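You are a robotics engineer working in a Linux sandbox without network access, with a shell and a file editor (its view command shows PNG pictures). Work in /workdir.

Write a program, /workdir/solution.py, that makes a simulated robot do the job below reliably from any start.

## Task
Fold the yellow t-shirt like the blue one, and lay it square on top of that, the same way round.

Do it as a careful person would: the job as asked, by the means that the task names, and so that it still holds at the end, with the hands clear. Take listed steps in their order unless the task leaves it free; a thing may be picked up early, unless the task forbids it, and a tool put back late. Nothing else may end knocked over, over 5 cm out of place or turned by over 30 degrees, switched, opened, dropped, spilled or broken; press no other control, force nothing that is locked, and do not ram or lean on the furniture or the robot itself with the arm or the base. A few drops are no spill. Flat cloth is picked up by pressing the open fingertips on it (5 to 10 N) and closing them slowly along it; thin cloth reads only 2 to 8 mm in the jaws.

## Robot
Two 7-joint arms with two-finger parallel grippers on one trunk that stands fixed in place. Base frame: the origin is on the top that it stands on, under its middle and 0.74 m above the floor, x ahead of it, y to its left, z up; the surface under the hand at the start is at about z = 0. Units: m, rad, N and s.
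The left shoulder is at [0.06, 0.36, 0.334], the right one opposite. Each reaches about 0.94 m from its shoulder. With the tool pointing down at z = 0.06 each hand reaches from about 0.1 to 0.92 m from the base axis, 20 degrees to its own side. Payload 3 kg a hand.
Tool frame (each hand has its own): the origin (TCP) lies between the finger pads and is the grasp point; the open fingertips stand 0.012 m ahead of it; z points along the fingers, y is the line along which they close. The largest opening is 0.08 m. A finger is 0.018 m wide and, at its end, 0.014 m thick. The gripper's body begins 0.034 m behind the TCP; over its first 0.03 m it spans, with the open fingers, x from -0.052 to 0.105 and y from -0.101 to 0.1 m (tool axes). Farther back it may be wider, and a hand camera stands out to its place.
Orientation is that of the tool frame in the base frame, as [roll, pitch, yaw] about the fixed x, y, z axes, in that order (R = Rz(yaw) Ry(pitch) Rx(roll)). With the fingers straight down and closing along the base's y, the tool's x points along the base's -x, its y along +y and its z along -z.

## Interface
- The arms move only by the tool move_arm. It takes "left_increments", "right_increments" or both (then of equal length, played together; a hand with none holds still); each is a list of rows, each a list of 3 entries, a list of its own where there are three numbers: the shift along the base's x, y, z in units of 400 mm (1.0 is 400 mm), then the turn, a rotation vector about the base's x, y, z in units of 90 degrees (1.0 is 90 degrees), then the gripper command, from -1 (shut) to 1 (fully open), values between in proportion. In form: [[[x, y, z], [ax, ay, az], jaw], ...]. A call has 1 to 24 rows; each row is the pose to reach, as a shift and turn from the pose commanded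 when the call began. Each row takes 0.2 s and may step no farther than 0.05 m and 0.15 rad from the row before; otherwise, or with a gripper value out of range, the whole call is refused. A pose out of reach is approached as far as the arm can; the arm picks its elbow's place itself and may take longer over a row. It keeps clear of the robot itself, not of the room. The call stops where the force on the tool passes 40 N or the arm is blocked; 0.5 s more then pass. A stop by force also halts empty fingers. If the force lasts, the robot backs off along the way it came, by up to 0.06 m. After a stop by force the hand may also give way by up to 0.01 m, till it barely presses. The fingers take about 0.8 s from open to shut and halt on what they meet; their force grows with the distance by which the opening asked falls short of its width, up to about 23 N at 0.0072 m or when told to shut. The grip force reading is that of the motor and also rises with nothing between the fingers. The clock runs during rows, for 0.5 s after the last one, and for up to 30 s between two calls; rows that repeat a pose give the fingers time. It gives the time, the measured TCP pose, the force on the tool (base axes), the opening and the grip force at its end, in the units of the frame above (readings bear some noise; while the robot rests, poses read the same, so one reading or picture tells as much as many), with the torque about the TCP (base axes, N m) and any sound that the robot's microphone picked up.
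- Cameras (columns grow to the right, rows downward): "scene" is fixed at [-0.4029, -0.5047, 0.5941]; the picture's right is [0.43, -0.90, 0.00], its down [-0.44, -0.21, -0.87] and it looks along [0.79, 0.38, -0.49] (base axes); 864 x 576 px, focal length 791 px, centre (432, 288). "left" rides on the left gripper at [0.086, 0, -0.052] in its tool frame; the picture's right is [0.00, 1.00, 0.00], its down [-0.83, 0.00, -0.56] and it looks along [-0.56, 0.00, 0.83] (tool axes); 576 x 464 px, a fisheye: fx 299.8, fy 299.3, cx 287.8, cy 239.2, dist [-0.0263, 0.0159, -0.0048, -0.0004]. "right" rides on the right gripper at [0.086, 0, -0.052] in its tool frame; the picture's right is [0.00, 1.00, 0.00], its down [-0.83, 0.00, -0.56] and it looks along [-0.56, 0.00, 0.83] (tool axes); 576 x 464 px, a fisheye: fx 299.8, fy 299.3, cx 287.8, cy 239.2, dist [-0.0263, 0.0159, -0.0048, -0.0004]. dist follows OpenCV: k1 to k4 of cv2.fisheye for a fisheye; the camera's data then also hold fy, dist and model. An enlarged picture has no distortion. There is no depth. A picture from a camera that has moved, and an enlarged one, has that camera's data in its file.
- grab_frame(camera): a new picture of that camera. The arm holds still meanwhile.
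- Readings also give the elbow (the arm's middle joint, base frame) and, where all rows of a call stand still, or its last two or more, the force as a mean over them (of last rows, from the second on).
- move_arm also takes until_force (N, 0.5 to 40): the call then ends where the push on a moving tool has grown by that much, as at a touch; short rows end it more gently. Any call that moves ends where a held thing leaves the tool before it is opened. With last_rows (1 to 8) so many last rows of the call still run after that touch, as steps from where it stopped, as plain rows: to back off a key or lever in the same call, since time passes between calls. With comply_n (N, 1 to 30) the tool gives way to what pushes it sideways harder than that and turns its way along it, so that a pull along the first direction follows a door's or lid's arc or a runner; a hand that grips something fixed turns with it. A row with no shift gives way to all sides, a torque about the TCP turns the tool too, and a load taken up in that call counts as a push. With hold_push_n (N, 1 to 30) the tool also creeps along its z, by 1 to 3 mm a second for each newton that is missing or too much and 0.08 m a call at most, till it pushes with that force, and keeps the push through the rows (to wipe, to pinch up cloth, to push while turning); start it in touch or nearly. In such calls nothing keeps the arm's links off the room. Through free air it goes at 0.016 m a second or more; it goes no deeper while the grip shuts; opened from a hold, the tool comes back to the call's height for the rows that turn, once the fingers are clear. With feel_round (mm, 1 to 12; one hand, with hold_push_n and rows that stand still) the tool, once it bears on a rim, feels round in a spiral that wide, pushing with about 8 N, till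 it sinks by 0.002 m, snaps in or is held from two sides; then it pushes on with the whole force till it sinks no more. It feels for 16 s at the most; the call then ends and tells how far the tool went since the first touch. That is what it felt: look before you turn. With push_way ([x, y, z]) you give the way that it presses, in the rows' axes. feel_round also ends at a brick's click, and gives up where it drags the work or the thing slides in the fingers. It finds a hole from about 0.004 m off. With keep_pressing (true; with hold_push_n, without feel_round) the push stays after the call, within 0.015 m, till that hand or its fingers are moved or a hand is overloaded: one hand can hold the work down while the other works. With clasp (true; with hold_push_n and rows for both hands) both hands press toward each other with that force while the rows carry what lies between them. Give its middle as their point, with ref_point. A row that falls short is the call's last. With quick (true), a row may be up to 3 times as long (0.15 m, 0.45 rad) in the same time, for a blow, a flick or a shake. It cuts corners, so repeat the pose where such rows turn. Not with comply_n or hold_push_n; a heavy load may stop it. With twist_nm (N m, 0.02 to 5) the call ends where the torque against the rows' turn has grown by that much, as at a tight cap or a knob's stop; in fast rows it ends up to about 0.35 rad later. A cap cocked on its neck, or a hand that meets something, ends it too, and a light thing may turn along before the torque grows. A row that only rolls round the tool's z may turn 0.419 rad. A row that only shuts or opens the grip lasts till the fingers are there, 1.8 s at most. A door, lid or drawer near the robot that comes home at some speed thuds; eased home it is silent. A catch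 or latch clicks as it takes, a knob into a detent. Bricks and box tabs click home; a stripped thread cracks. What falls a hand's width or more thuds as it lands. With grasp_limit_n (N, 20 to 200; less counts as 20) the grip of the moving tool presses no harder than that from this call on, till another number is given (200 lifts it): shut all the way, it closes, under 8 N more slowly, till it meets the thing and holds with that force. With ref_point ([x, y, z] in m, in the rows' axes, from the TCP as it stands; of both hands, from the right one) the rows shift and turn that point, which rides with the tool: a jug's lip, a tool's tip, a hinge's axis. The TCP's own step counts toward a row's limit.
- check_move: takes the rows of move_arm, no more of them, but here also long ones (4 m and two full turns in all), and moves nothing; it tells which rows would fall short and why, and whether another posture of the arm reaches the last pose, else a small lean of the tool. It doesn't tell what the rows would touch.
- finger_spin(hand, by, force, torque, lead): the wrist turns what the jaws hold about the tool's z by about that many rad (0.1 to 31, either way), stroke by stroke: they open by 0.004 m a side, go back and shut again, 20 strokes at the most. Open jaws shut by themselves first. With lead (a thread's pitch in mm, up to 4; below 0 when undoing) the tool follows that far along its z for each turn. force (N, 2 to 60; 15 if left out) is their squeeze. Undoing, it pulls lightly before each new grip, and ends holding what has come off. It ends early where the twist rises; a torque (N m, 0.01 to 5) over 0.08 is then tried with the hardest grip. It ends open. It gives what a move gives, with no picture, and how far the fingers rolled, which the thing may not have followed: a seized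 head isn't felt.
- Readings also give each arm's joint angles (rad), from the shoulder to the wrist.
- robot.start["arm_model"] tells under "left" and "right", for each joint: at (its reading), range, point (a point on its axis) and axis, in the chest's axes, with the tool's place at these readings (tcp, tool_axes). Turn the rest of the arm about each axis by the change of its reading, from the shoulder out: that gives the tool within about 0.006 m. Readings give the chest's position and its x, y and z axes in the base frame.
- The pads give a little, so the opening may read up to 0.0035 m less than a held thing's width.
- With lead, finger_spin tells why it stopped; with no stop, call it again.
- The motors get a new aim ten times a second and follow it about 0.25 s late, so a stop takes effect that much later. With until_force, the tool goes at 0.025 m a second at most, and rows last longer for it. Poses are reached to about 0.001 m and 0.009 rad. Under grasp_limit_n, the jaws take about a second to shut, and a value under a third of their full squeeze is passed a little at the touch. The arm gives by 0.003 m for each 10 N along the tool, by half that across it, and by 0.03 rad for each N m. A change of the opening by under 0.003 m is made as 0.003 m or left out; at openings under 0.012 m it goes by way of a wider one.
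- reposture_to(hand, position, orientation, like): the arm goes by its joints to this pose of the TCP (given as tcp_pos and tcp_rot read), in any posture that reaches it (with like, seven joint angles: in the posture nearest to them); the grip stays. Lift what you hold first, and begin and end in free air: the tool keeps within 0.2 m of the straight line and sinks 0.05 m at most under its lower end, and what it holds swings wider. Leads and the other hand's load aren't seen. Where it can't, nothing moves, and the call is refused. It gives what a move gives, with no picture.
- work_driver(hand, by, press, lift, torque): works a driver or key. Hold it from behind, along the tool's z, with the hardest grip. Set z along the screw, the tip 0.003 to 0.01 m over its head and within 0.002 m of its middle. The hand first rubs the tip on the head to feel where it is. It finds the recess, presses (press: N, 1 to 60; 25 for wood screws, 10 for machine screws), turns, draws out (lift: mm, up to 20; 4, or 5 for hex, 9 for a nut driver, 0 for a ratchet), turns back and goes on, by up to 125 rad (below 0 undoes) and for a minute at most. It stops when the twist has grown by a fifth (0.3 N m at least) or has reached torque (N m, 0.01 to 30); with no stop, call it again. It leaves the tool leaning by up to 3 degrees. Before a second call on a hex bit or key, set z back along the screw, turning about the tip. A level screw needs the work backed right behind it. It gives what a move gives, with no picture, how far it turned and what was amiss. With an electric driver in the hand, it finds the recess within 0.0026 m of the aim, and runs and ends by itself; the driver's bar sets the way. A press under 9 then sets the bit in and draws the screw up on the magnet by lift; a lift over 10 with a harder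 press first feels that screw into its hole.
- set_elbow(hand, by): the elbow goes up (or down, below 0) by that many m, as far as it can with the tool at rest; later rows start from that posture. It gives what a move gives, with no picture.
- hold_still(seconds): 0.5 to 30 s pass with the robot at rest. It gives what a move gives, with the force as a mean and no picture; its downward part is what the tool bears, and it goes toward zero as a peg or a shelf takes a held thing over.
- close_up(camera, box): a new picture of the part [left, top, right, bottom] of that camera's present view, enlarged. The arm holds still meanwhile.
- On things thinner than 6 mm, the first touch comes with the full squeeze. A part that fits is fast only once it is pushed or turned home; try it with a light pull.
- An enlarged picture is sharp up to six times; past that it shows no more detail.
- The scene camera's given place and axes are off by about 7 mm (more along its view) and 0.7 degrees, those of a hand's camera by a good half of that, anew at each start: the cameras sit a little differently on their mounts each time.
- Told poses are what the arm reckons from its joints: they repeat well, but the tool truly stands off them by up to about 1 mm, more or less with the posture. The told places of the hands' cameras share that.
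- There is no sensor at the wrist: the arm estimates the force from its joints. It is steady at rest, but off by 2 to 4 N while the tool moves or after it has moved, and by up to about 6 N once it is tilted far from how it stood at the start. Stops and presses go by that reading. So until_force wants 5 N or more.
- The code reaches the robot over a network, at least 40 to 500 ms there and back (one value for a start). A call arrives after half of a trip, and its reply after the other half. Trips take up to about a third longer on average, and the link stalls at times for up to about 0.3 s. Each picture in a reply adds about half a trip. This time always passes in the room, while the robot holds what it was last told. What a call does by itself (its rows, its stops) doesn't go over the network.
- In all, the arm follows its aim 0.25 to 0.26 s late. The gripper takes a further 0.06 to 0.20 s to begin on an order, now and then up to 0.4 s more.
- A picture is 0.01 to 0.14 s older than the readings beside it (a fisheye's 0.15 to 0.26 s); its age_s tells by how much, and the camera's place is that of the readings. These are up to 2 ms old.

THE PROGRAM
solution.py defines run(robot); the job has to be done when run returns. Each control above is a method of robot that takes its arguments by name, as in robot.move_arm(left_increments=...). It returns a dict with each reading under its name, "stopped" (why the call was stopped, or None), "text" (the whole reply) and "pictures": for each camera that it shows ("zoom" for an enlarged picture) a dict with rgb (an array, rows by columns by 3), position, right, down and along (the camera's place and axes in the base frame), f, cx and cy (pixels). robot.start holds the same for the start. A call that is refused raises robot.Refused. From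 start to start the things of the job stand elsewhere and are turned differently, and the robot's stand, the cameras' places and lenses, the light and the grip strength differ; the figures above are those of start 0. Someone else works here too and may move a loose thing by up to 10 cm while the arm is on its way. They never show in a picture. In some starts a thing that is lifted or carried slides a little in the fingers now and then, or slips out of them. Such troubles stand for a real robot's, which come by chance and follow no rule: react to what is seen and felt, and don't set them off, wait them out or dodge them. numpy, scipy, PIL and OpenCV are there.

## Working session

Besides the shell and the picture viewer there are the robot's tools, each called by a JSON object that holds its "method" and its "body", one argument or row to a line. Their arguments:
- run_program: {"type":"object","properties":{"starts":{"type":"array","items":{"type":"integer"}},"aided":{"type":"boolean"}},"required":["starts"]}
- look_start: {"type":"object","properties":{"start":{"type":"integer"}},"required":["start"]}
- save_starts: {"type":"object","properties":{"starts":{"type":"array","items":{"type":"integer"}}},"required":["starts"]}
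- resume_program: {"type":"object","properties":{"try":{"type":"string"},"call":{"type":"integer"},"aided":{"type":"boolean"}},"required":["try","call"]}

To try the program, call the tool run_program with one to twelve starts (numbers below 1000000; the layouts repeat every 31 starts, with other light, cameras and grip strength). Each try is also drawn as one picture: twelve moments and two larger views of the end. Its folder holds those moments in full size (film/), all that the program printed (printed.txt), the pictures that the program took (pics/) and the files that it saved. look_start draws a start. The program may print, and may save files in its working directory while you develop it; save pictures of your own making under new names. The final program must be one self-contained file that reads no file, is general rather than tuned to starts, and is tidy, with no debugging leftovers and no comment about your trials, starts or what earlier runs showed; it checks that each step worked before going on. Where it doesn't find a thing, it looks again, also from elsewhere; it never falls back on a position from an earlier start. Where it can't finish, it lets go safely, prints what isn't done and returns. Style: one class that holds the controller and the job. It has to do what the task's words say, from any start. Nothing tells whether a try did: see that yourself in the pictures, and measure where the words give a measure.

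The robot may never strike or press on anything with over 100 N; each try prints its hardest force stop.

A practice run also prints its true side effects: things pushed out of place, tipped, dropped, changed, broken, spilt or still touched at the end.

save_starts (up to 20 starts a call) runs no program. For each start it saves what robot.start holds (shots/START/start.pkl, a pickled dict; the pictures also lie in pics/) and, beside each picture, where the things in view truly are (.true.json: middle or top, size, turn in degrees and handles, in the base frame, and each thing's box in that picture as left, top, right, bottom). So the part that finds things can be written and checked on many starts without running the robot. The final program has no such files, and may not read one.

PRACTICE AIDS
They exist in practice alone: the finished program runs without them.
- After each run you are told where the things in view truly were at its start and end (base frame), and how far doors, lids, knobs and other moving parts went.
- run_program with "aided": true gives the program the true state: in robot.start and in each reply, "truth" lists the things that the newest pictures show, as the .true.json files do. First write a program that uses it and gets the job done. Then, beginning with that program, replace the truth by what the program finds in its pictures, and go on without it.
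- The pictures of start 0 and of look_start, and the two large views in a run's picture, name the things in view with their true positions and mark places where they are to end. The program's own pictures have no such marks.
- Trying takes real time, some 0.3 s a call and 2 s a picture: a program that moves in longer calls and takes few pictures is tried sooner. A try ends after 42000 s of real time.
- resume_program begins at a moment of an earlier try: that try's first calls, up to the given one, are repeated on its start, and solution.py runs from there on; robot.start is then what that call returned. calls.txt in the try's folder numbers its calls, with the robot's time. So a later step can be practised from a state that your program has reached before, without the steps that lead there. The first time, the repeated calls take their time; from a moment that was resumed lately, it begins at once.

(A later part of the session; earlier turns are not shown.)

```bash
cd /workdir && cat src/00_head.py src/10_arm.py
```

```text
"""Shake out a crumpled t-shirt, fold it like the blue one and lay it on that pile."""
from collections import namedtuple
from itertools import product

import cv2
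import numpy as np
from scipy import ndimage
from scipy.optimize import least_squares
from scipy.spatial.transform import Rotation

HANDS = ("left", "right")
SIDE = {"left": 1.0, "right": -1.0}
OTHER = {"left": "right", "right": "left"}

# The right arm with all joints at zero, from its shoulder; the left one is its mirror image.
SHOULDER = np.array([0.06, -0.36, 0.334])
JOINT_POINTS = np.array([[0, 0, 0], [0, 0, 0], [0, 0, 0.316], [0.0825, 0, 0.316], [0, 0, 0.7], [0, 0, 0.7],
                         [-0.088, 0, 0.907]])
JOINT_LOW = np.array([-2.7, -1.6, -2.7, 0.75, -2.7, -0.4, -3.5])
JOINT_HIGH = np.array([2.7, 1.6, 2.7, 2.93, 2.7, 3.0, 1.95])
# Balls that cover an arm: the joint that carries each, its offset from that joint's point, its radius.
BALLS = np.array([
    [0, 0, 0, -0.27, 0.09], [0, 0, 0, -0.13, 0.065], [0, 0, 0.065, 0, 0.065], [0, 0, -0.065, 0, 0.065],
    [1, 0, 0, 0.11, 0.075], [1, 0, 0, 0.21, 0.062], [2, 0.0825, 0.06, 0, 0.062], [2, 0.0825, -0.06, 0, 0.062],
    [3, -0.0825, 0, 0.09, 0.062], [4, 0, 0, -0.2, 0.068], [4, 0, 0, -0.1, 0.085], [4, 0, 0.075, -0.01, 0.052],
    [4, 0, -0.075, -0.01, 0.052], [5, 0, 0, 0, 0.055], [5, -0.088, 0, -0.015, 0.055], [6, 0, 0, -0.135, 0.06],
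    [6, 0, 0.068, -0.067, 0.04], [6, 0, -0.068, -0.067, 0.04], [6, -0.012, 0, -0.06, 0.042],
    [6, 0.086, 0, -0.056, 0.027], [6, 0, 0, -0.012, 0.024]])
TRUNK_BALLS, WRIST_BALLS, HAND_BALLS = slice(0, 5), slice(11, None), slice(16, 20)
MAST = np.array([-0.04, 0.0])
TIP = 0.012
FINGERS_DOWN = np.diag([-1.0, 1.0, -1.0])

# How dearly a hand's yaw, tilt and roll may depart from those asked.
LOOSE, HOLDING, PINCHING, AIMING = (0.1, 0.4, 0.4), (1.5, 1.0, 1.0), (2.0, 2.0, 60.0), (2.0, 10.0, 10.0)

# The grid of all top views, and the heights of the floor and of the pile's top.
CELL = 0.002
MAP = np.stack(np.meshgrid(np.arange(0.0, 0.72, CELL), np.arange(-1.0, 1.0, CELL), indexing="ij"), 2)
FLOOR, PILE_TOP = -0.74, 0.04

# The flat shirt, as depth below the collar's tips and distance from the middle line.
LENGTH = 0.405
COLLAR = np.array([[0.014, 0.059], [0.0, 0.05], [0.012, 0.0], [0.0, -0.05], [0.014, -0.059]])
SHOULDER_SEAM, ARMPIT = np.array([0.04, 0.126]), np.array([0.18, 0.138])
SLEEVE_EDGES = np.array([[0.015, 0.038], [0.072, 0.092]])
NECKLINE = ((0.062, 0.045), (0.079, 0.059))

Pile = namedtuple("Pile", "middle heading length width")
Lie = namedtuple("Lie", "collar frame shape error")
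# A pinch: where, the line along which the jaws close, their gap, the height under the cloth, and whether the finger
# at the back of that line keeps its place.
Grip = namedtuple("Grip", "place out gap level anchored", defaults=(0.0, True))
WIDTH = 0.184


def unit(v):
    v = np.asarray(v, float)
    return v / (np.linalg.norm(v) + 1e-12)


def heading(v):
    return float(np.arctan2(v[1], v[0]))


def along(angle):
    return np.array([np.cos(angle), np.sin(angle)])


def axes_of(angle):
    """The matrix that turns level vectors by that angle."""
    return np.column_stack([along(angle), along(angle + np.pi / 2)])


def wrap(angle):
    return (angle + np.pi) % (2 * np.pi) - np.pi


def tool_axes(angles):
    """The tool's axes for yaw, tilt (about the closing line) and roll; all zero is fingers down, camera behind."""
    angles = np.asarray(angles, float)
    turns = Rotation.from_euler("ZYX", angles.reshape(-1, 3)).as_matrix()
    return (turns @ FINGERS_DOWN).reshape(angles.shape + (3,))


class Trouble(Exception):
    """A step did not go as meant; the job goes on from a fresh look."""


class ShirtFolder:
    """The controller of both arms and the job. A pose is x, y, z, yaw, tilt, roll and the jaws' opening."""

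    def __init__(self, robot):
        self.robot = robot
        self.state = robot.start
        self.pose = {}
        self.opening = {h: 0.08 for h in HANDS}
        self.walls = np.array([-0.22, 0.66, -0.56, 0.56])
        self.chance = np.random.default_rng(0)
        self.read(robot.start)

    def trace(self, *words, **things):
        pass

    # ------------------------------------------------------------------ moving

    def read(self, reply):
        """Take over a reply's readings, with each yaw counted as the wrist has wound it."""
        self.state = reply
        for h in HANDS:
            place, joints = np.array(reply[h + "_tcp_pos"], float), reply[h + "_joint angles"]
            axes = Rotation.from_euler("xyz", reply[h + "_tcp_rot"]).as_matrix()
            angles = Rotation.from_matrix(axes @ FINGERS_DOWN).as_euler("ZYX")
            wound = heading(place[:2] - self.shoulder(h)) + SIDE[h] * joints[6]
            angles[0] = wound + wrap(angles[0] - wound)
            self.pose[h] = np.r_[place, angles, self.opening[h]]
        return reply

    @staticmethod
    def shoulder(hand):
        return SHOULDER[:2] * [1, -SIDE[hand]]

    def send(self, rows, **options):
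        """One call of move_arm through the poses rows[hand]."""
        for h, poses in rows.items():
            shifts = (poses[:, :3] - self.pose[h][:3]) / 0.4
            turns = Rotation.from_matrix(tool_axes(poses[:, 3:6]) @ tool_axes(self.pose[h][3:6]).T).as_rotvec()
            jaws = np.clip(poses[:, 6] / 0.04 - 1, -1, 1)
            options[h + "_increments"] = [[s.tolist(), (t / (np.pi / 2)).tolist(), float(j)]
                                          for s, t, j in zip(shifts, turns, jaws)]
            self.opening[h] = float(poses[-1, 6])
        return self.read(self.robot.move_arm(**options))

    def follow(self, route, step=0.045):
        """Move through the poses route[hand], both hands in step; step is the way per row, for each leg."""
        chains = {h: np.vstack([self.pose[h], poses]) for h, poses in route.items()}
        legs = np.abs(np.diff(np.stack(list(chains.values())), axis=1))
        counts = np.maximum(np.linalg.norm(legs[..., :3], axis=2) / step, legs[..., 3:6].sum(2) / 0.14).max(0)
        rows = {h: self.spread(chain, np.ceil(counts + 1e-6).astype(int)) for h, chain in chains.items()}
        total = len(next(iter(rows.values())))
        for part in np.array_split(np.arange(total), -(-total // 24)):
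            reply = self.send({h: poses[part] for h, poses in rows.items()})
            if reply["stopped"]:
                raise Trouble(reply["stopped"])
            if any(np.linalg.norm(self.pose[h][:3] - rows[h][part[-1], :3]) > 0.02 for h in rows):
                self.trace("short", reply["text"][:400])
                raise Trouble("a hand fell short of its way")

    @staticmethod
    def spread(chain, counts):
        """The poses along a chain (second last axis) with counts[i] steps on leg i."""
        legs = np.repeat(np.arange(len(counts)), counts)
        share = np.concatenate([np.arange(1, n + 1) / n for n in counts])[:, None]
        return chain[..., legs, :] * (1 - share) + chain[..., legs + 1, :] * share

    # ---------------------------------------------------------------- planning

    @staticmethod
    def links(joints):
        """Each joint's point and axes for a batch of right-arm postures; the last point is the TCP."""
        x, y, z = (np.tile(axis, (len(joints), 1)) for axis in np.eye(3))
        point, points, frames = np.tile(SHOULDER, (len(joints), 1)), [], []
        for i, (dx, _, dz) in enumerate(np.diff(JOINT_POINTS, axis=0, prepend=0)):
            point = point + dx * x + dz * z
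            c, s = np.cos(joints[:, i:i + 1]), np.sin(joints[:, i:i + 1])
            if i % 2:
                x, z = c * x - s * z, s * x + c * z
            else:
                x, y = c * x + s * y, c * y - s * x
            points.append(point)
            frames.append(np.stack([x, y, z], 2))
        return np.stack(points, 1), np.stack(frames, 1)

    def foresee(self, hand, poses):
        """The joints, the balls and the tool's lag as the arm follows each of a batch of ways by least motion."""
        flip = -SIDE[hand]
        places, axes = poses[..., :3] * [1, flip, 1], tool_axes(poses[..., 3:6] * [flip, 1, flip])
        joints = np.tile(self.state[hand + "_joint angles"], (len(poses), 1))
        points, frames = self.links(joints)
        carrier, way = BALLS[:, 0].astype(int), []
        for i in range(poses.shape[1]):
            hinges = frames[:, np.arange(7), :, [2, 1, 2, 1, 2, 1, 2]].swapaxes(0, 1)
            slope = np.concatenate([np.cross(hinges, points[:, 6:] - points), hinges], 2)
            turn = axes[:, i] @ frames[:, 6].swapaxes(1, 2)
            twist = (turn - turn.swapaxes(1, 2))[:, [2, 0, 1], [1, 2, 0]] / 2
            miss = np.concatenate([places[:, i] - points[:, 6], twist], 1)[..., None]
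            joints = joints + (slope @ np.linalg.solve(slope.swapaxes(1, 2) @ slope + 2e-4 * np.eye(6), miss))[..., 0]
            points, frames = self.links(joints)
            balls = points[:, carrier] + (frames[:, carrier] * BALLS[:, None, 1:4]).sum(3)
            way.append((joints, balls * [1, flip, 1], np.linalg.norm(places[:, i] - points[:, 6], axis=1)))
        return [np.stack(part, 1) for part in zip(*way)]

    def faults(self, ways):
        """How far, in metres, each step of a batch of ways comes within the margins of each kind of danger."""
        def gaps(a, b, radii_a, radii_b):
            squares = (a * a).sum(3)[..., None] + (b * b).sum(3)[..., None, :] - 2 * a @ b.swapaxes(2, 3)
            return (np.sqrt(np.abs(squares)) - radii_b).min(3) - radii_a

        radii, found, bodies = BALLS[:, 4], [], []
        for h in HANDS:
            if h not in ways:
                bodies.append(self.foresee(h, self.pose[h][None, None])[1])
                continue
            joints, balls, lag = self.foresee(h, ways[h])
            x, y, z = np.moveaxis(balls, 3, 0)
            room = np.minimum.reduce([x - self.walls[0], self.walls[1] - x, y - self.walls[2], self.walls[3] - y])
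            found += [0.15 * np.maximum(JOINT_LOW - joints, joints - JOINT_HIGH), lag[..., None] - 0.006,
                      (radii - room)[..., 4:], radii + 0.055 - np.hypot(x - MAST[0], y - MAST[1]),
                      radii + 0.075 - np.linalg.norm(balls - [0, 0, 0.06], axis=3),
                      (radii + 0.008 - z)[..., HAND_BALLS],
                      0.025 - gaps(balls[:, :, WRIST_BALLS], balls[:, :, TRUNK_BALLS], radii[WRIST_BALLS],
                                   radii[TRUNK_BALLS])]
            bodies.append(balls)
        found.append(0.02 - gaps(*bodies, radii, radii))
        return np.stack([np.linalg.norm(np.maximum(f, 0), axis=2) for f in found], 2)

    def ease(self, route, stiffness, rounds):
        """Turn the hands of a route as little as keeps the arms clear; gives route, cost and worst fault."""
        hands = list(route)
        chains = np.stack([np.vstack([self.pose[h], route[h]]) for h in hands])
        legs = np.abs(np.diff(chains, axis=1))
        lengths = np.linalg.norm(legs[..., :3], axis=2)
        counts = np.ceil(np.maximum(lengths / 0.05, legs[..., 3:6].sum(2) / 0.25).max(0) + 1e-6).astype(int)
        weights = np.array([stiffness[h] for h in hands], float)
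        steady = 0.08 / (lengths[:, 1:, None] + 0.02)
        present = self.faults({h: self.pose[h][None, None] for h in hands})

        def errors(turns):
            tried = np.repeat(chains[None], len(turns), 0)
            tried[:, :, 1:, 3:6] += turns
            faults = self.faults({h: self.spread(tried[:, i], counts) for i, h in enumerate(hands)})
            faults = np.maximum(faults - present * 0.7 ** np.arange(faults.shape[1])[:, None], 0)
            parts = (turns * weights, np.diff(turns, axis=2) * steady, 80 * faults)
            return np.concatenate([p.reshape(len(turns), -1) for p in parts], 1), faults.max((1, 2)), tried

        turns = np.zeros(weights.shape)
        nudges = 0.02 * np.eye(turns.size).reshape((-1,) + turns.shape)
        error, worst, tried = (part[0] for part in errors(turns[None]))
        for _ in range(rounds):
            if worst < 0.001 and not turns.any():
                break
            slope = (errors(turns + nudges)[0] - error) / 0.02
            moves = np.array([np.linalg.solve(slope @ slope.T + damping * np.eye(turns.size), -slope @ error)
                              for damping in (0.01, 0.3, 2, 10, 60, 400)])
            options = turns + np.clip(moves, -0.5, 0.5).reshape((-1,) + turns.shape)
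            found = errors(options)
            best = np.argmin((found[0] ** 2).sum(1))
            gain = error @ error - found[0][best] @ found[0][best]
            if gain > 0:
                turns, (error, worst, tried) = options[best], (part[best] for part in found)
            if gain < 0.02 * (error @ error):
                break
        return {h: tried[i, 1:] for i, h in enumerate(hands)}, error @ error + 0.004 * counts.sum(), worst

    def plan(self, route, stiffness, either_way=()):
        """The best clear form of a route; the hands in either_way may also be turned by half turns."""
        route = {h: np.array(poses, float) for h, poses in route.items()}
        choices = []
        for h, poses in route.items():
            period = np.pi if h in either_way else 2 * np.pi
            arm = np.arctan2(*(poses[:, :2] - self.shoulder(h)).T[::-1])
            middle = np.mean(arm - poses[:, 3]) - 0.78 * SIDE[h]
            turns = sorted(period * np.arange(-4, 5), key=lambda turn: abs(turn - middle))
            choices.append(turns[:2] if h in either_way else turns[:1] if either_way else [0.0])
        variants = [{h: poses + turn * np.eye(7)[3] for (h, poses), turn in zip(route.items(), choice)}
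                    for choice in product(*choices)]
        if len(variants) > 2:
            variants = sorted(variants, key=lambda variant: self.ease(variant, stiffness, 2)[1])[:2]
        best, cost, worst = min((self.ease(variant, stiffness, 10) for variant in variants), key=lambda r: r[1])
        self.trace("plan", cost=cost, worst=worst)
        if worst > 0.02:
            raise Trouble("no clear way for the arms")
        return best
```

```bash
cd /workdir && cat src/20_sight.py src/25_shirt.py
```

```text
    # ------------------------------------------------------------------ seeing

    def photo(self, hand):
        return self.robot.grab_frame(camera=hand)["pictures"][hand]

    @staticmethod
    def sample(picture, points):
        """The picture's colours at a sheet of points in the base frame; black where it does not show them."""
        x, y, z = ((points - picture["position"]) @ np.array(picture[axis]) for axis in ("right", "down", "along"))
        radius = np.hypot(x, y) + 1e-9
        angle = np.minimum(np.arctan2(radius, z), 1.5)
        if picture.get("model") == "fisheye":
            bent = angle * np.polyval(np.r_[picture["dist"][::-1], 1], angle ** 2) + 9 * (angle > 1.0)
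        else:
            bent = np.tan(angle)
        u = picture["cx"] - 0.5 + picture["f"] * bent * x / radius
        v = picture["cy"] - 0.5 + picture.get("fy", picture["f"]) * bent * y / radius
        return cv2.remap(picture["rgb"], u.astype(np.float32), v.astype(np.float32), cv2.INTER_LINEAR)

    def top_view(self, picture, height):
        """The picture as a map of the level plane at that height."""
        return self.sample(picture, np.dstack([MAP, np.full(MAP.shape[:2], height)]))

    @staticmethod
    def tints(image):
        """Redness, yellowness and brightness, as logarithms so that shade does not change the first two."""
        red, green, blue = np.moveaxis(np.log(cv2.GaussianBlur(image.astype(np.float32), (0, 0), 0.7) + 4), 2, 0)
        return red - green, green - blue, green

    @staticmethod
    def largest(mask):
        """The largest patch of a mask, without its holes."""
        labels, count = ndimage.label(ndimage.binary_opening(mask, iterations=1))
        if not count:
            return labels > 0
        return ndimage.binary_fill_holes(labels == 1 + np.argmax(np.bincount(labels.ravel())[1:]))

    def yellow(self, image):
        redness, yellowness, _ = self.tints(image)
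        core = self.largest((yellowness > 0.72) & (redness < 0.5))
        if core.sum() < 100:
            return core & False
        return self.largest((yellowness > np.median(yellowness[core]) - 0.33) & (redness < 0.55)
                            & ndimage.binary_dilation(core, iterations=10))

    def blue(self, image):
        redness, yellowness, _ = self.tints(image)
        return self.largest((redness < -0.15) & (yellowness < -0.02) & (redness + yellowness < -0.35))

    def map_table(self, pictures):
        """Find the table's edges, the walls beyond them and the room left between the things on it."""
        view = np.where(MAP[..., 1:] > 0, *(self.top_view(pictures[h], 0.0) for h in HANDS))
        redness, _, brightness = self.tints(view)
        x, y = MAP[:, 0, 0], MAP[0, :, 1]
        shirt = ndimage.binary_dilation(self.yellow(view), iterations=5)
        for h in HANDS:
            half = SIDE[h] * y > 0
            redness[:, half] -= np.median(redness[np.ix_((x > 0.15) & (x < 0.45), half & (np.abs(y) < 0.45))])
        wood = (np.abs(ndimage.uniform_filter(redness, 5)) < 0.085) & (brightness > 2.5)
        top = wood | shirt | ndimage.binary_dilation(self.blue(view), iterations=12)

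        def edge(places, share, start):
            beyond = places[(places > start) & (share < 0.4)]
            return beyond.min() if beyond.size else places.max()

        far = edge(x, top[:, np.abs(y) < 0.45].mean(1), 0.3)
        across = top[(x > 0.15) & (x < far - 0.02)].mean(0)
        left, right = edge(y, across, 0.4), -edge(-y, across, 0.4)
        self.table = np.array([far, right, left])
        self.walls = np.array([-0.23, 1.0 if self.floor_shows(pictures, far) else far + 0.04, right - 0.04, left + 0.04])
        inside = (x < far - 0.01)[:, None] & (y > right + 0.01) & (y < left - 0.01)
        things = ndimage.binary_opening(inside & ~wood & ~shirt, iterations=4)
        self.room = ndimage.distance_transform_edt(~things) * CELL

    def floor_shows(self, pictures, far):
        """Whether both cameras see the same floor beyond the table's far edge, so that no wall stands there."""
        eye = np.mean([pictures[h]["position"] for h in HANDS], 0)
        start = eye[0] + (far + 0.015 - eye[0]) * (eye[2] - FLOOR) / eye[2]
        floor = np.stack(np.meshgrid(start + np.arange(0, 0.26, 0.004), np.arange(-0.6, 0.6, 0.004), FLOOR,
                                     indexing="ij"), 3)[:, :, 0]
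        grains = []
        for h in HANDS:
            brightness = self.tints(self.sample(pictures[h], floor))[2]
            grains.append(np.clip(brightness - cv2.GaussianBlur(brightness, (0, 0), 4), -0.05, 0.05))
        match = cv2.matchTemplate(grains[0], grains[1][8:-8, 8:-8], cv2.TM_CCOEFF_NORMED).max()
        self.trace("floor", match=match)
        return match > 0.22

    def find_pile(self, picture):
        """The blue shirt's middle, the heading of its collar end, its length and its width; None if not in view."""
        view = self.top_view(picture, PILE_TOP)
        mask = ndimage.binary_opening(self.blue(view), iterations=5)
        if mask.sum() * CELL ** 2 < 0.02:
            return None
        middle, sides, angle = cv2.minAreaRect(MAP[mask].astype(np.float32))
        angle = np.radians(angle + 90 * (sides[1] > sides[0]))
        length, width = max(sides), min(sides)
        brightness = self.tints(view)[2]
        lines = np.maximum(cv2.GaussianBlur(brightness, (0, 0), 3) - cv2.GaussianBlur(brightness, (0, 0), 1), 0)
        ahead, aside = np.moveaxis((MAP - middle) @ axes_of(angle), 2, 0)
        ends = [np.mean(lines[(np.abs(way * ahead - length / 2 + 0.05) < 0.025) & (np.abs(aside) < 0.045)] ** 2)
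                for way in (1, -1)]
        self.trace("pile", ends=np.sqrt(ends))
        return Pile(np.array(middle), wrap(angle + np.pi * (ends[1] > ends[0])), length, width)

    # ----------------------------------------------------------- reading shapes

    @staticmethod
    def outline(mask):
        """The points round a patch, in order and about 4 mm apart."""
        contour = max(cv2.findContours(mask.astype(np.uint8), cv2.RETR_EXTERNAL, cv2.CHAIN_APPROX_NONE)[0], key=len)
        return MAP[contour[::2, 0, 1], contour[::2, 0, 0]]

    @staticmethod
    def tip_of(mask, way):
        """The point of a patch that lies farthest along a way, and the way in which the patch points there."""
        points = MAP[mask]
        tip = points[np.argmax(points @ way)]
        return tip, unit(tip - points[np.linalg.norm(points - tip, axis=1) < 0.05].mean(0))

    @staticmethod
    def distances(points, corners):
        """From each point to the nearest side of a polygon."""
        sides = np.roll(corners, -1, 0) - corners
        offsets = points[:, None] - corners
        share = np.clip((offsets * sides).sum(2) / ((sides * sides).sum(1) + 1e-12), 0, 1)
        return np.linalg.norm(offsets - share[..., None] * sides, axis=2).min(1)

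    @staticmethod
    def shirt_corners(shape):
        """The outline, as depth and side, of a flat shirt whose near side is folded in."""
        near_top, near_hem, far_pit, far_hem, near_length, far_length, swing, sleeve = shape
        shoulder, armpit = SHOULDER_SEAM + [0, far_pit - ARMPIT[1]], np.array([ARMPIT[0], far_pit])
        cuff = [root + sleeve * axes_of(swing) @ edge for root, edge in zip((armpit, shoulder), SLEEVE_EDGES)]
        near_shoulder = np.interp(near_top, (COLLAR[0, 1], SHOULDER_SEAM[1]), (COLLAR[0, 0], SHOULDER_SEAM[0]))
        return np.array([(near_length, -near_hem), (far_length, far_hem), armpit, *cuff, shoulder, *COLLAR,
                         (near_shoulder, -near_top)])

    def fit_shirt(self, mask):
        """The flat shirt, lying across in front of the robot, that best matches a patch."""
        rim = self.outline(mask)[::2]
        apart = ndimage.distance_transform_edt(mask == ndimage.binary_erosion(mask)) * CELL
        usual = np.array([0.1, 0.1, ARMPIT[1], ARMPIT[1], LENGTH, LENGTH, 0.0, 1.0])
        leeway = np.array([0.03, 0.04, 0.012, 0.025, 0.02, 0.02, 0.2, 0.4])

        def frame(values, side):
            return axes_of(values[2]).T * [[1], [side]]

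        def misses(values, side):
            corners = values[:2] + self.shirt_corners(values[3:]) @ frame(values, side)
            marks = self.spread(np.vstack([corners, corners[:1]]), [10, 10, 2, 3, 4, 4, 2, 3, 3, 2, 3, 12])
            back = ndimage.map_coordinates(apart, ((marks - MAP[0, 0]) / CELL).T, order=1, mode="nearest")
            return np.r_[self.distances(rim, corners), back, 0.005 * (values[3:] - usual) / leeway]

        fits = []
        for side, turn, shift in product((1, -1), (-0.25, 0.0, 0.25), (-0.03, 0.0)):
            angle = turn - side * np.pi / 2
            start = np.r_[MAP[mask].mean(0) + [shift, 0] - 0.48 * LENGTH * along(angle), angle, usual]
            fits.append((least_squares(misses, start, args=(side,), loss="soft_l1", f_scale=0.003, max_nfev=12,
                                       x_scale=np.r_[0.02, 0.02, 0.1, leeway]), side))
        fit, side = min(fits, key=lambda f: f[0].cost)
        self.trace("fits", costs=[round(1e3 * min(f.cost for f, s in fits if s == k), 2) for k in (1, -1)])
        return Lie(fit.x[:2], frame(fit.x, side), fit.x[3:], np.sqrt(np.mean(fit.fun[:len(rim)] ** 2)))

    def neckline(self, picture, collar, frame, height):
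        """How clearly the deep front neckline shows at a collar whose depth and side run along frame's rows."""
        grid = np.stack(np.meshgrid(np.arange(-0.03, 0.13, 0.001), np.arange(-0.1, 0.1, 0.001), indexing="ij"), 2)
        image = self.sample(picture, np.dstack([collar + grid @ frame, np.full(grid.shape[:2], height)]))
        brightness = np.log(image[..., :].astype(np.float32).mean(2) + 4)
        dd, dn, nn = (ndimage.gaussian_filter(brightness, 2.0, order) for order in ((2, 0), (1, 1), (0, 2)))
        shifts = np.stack(np.meshgrid(np.arange(-20, 21), np.arange(-20, 21)), 2).reshape(-1, 1, 2)
        angles = np.linspace(-1.25, 1.25, 40)
        scores = []
        for deep, wide in NECKLINE:
            arc = np.column_stack([0.012 + (deep - 0.012) * np.cos(angles), wide * np.sin(angles)])
            d, n = (normal := np.array([wide * np.cos(angles), (deep - 0.012) * np.sin(angles)])) / np.hypot(*normal)
            cells = tuple(np.moveaxis(np.round((arc - grid[0, 0]) / 0.001).astype(int) + shifts, 2, 0))
            scores.append(np.clip(d * d * dd[cells] + 2 * d * n * dn[cells] + n * n * nn[cells], -0.004, 0.004).mean(1))
        score = np.mean(scores, 0) / 0.004
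        return score.max(), shifts[np.argmax(score), 0] * 0.001
```

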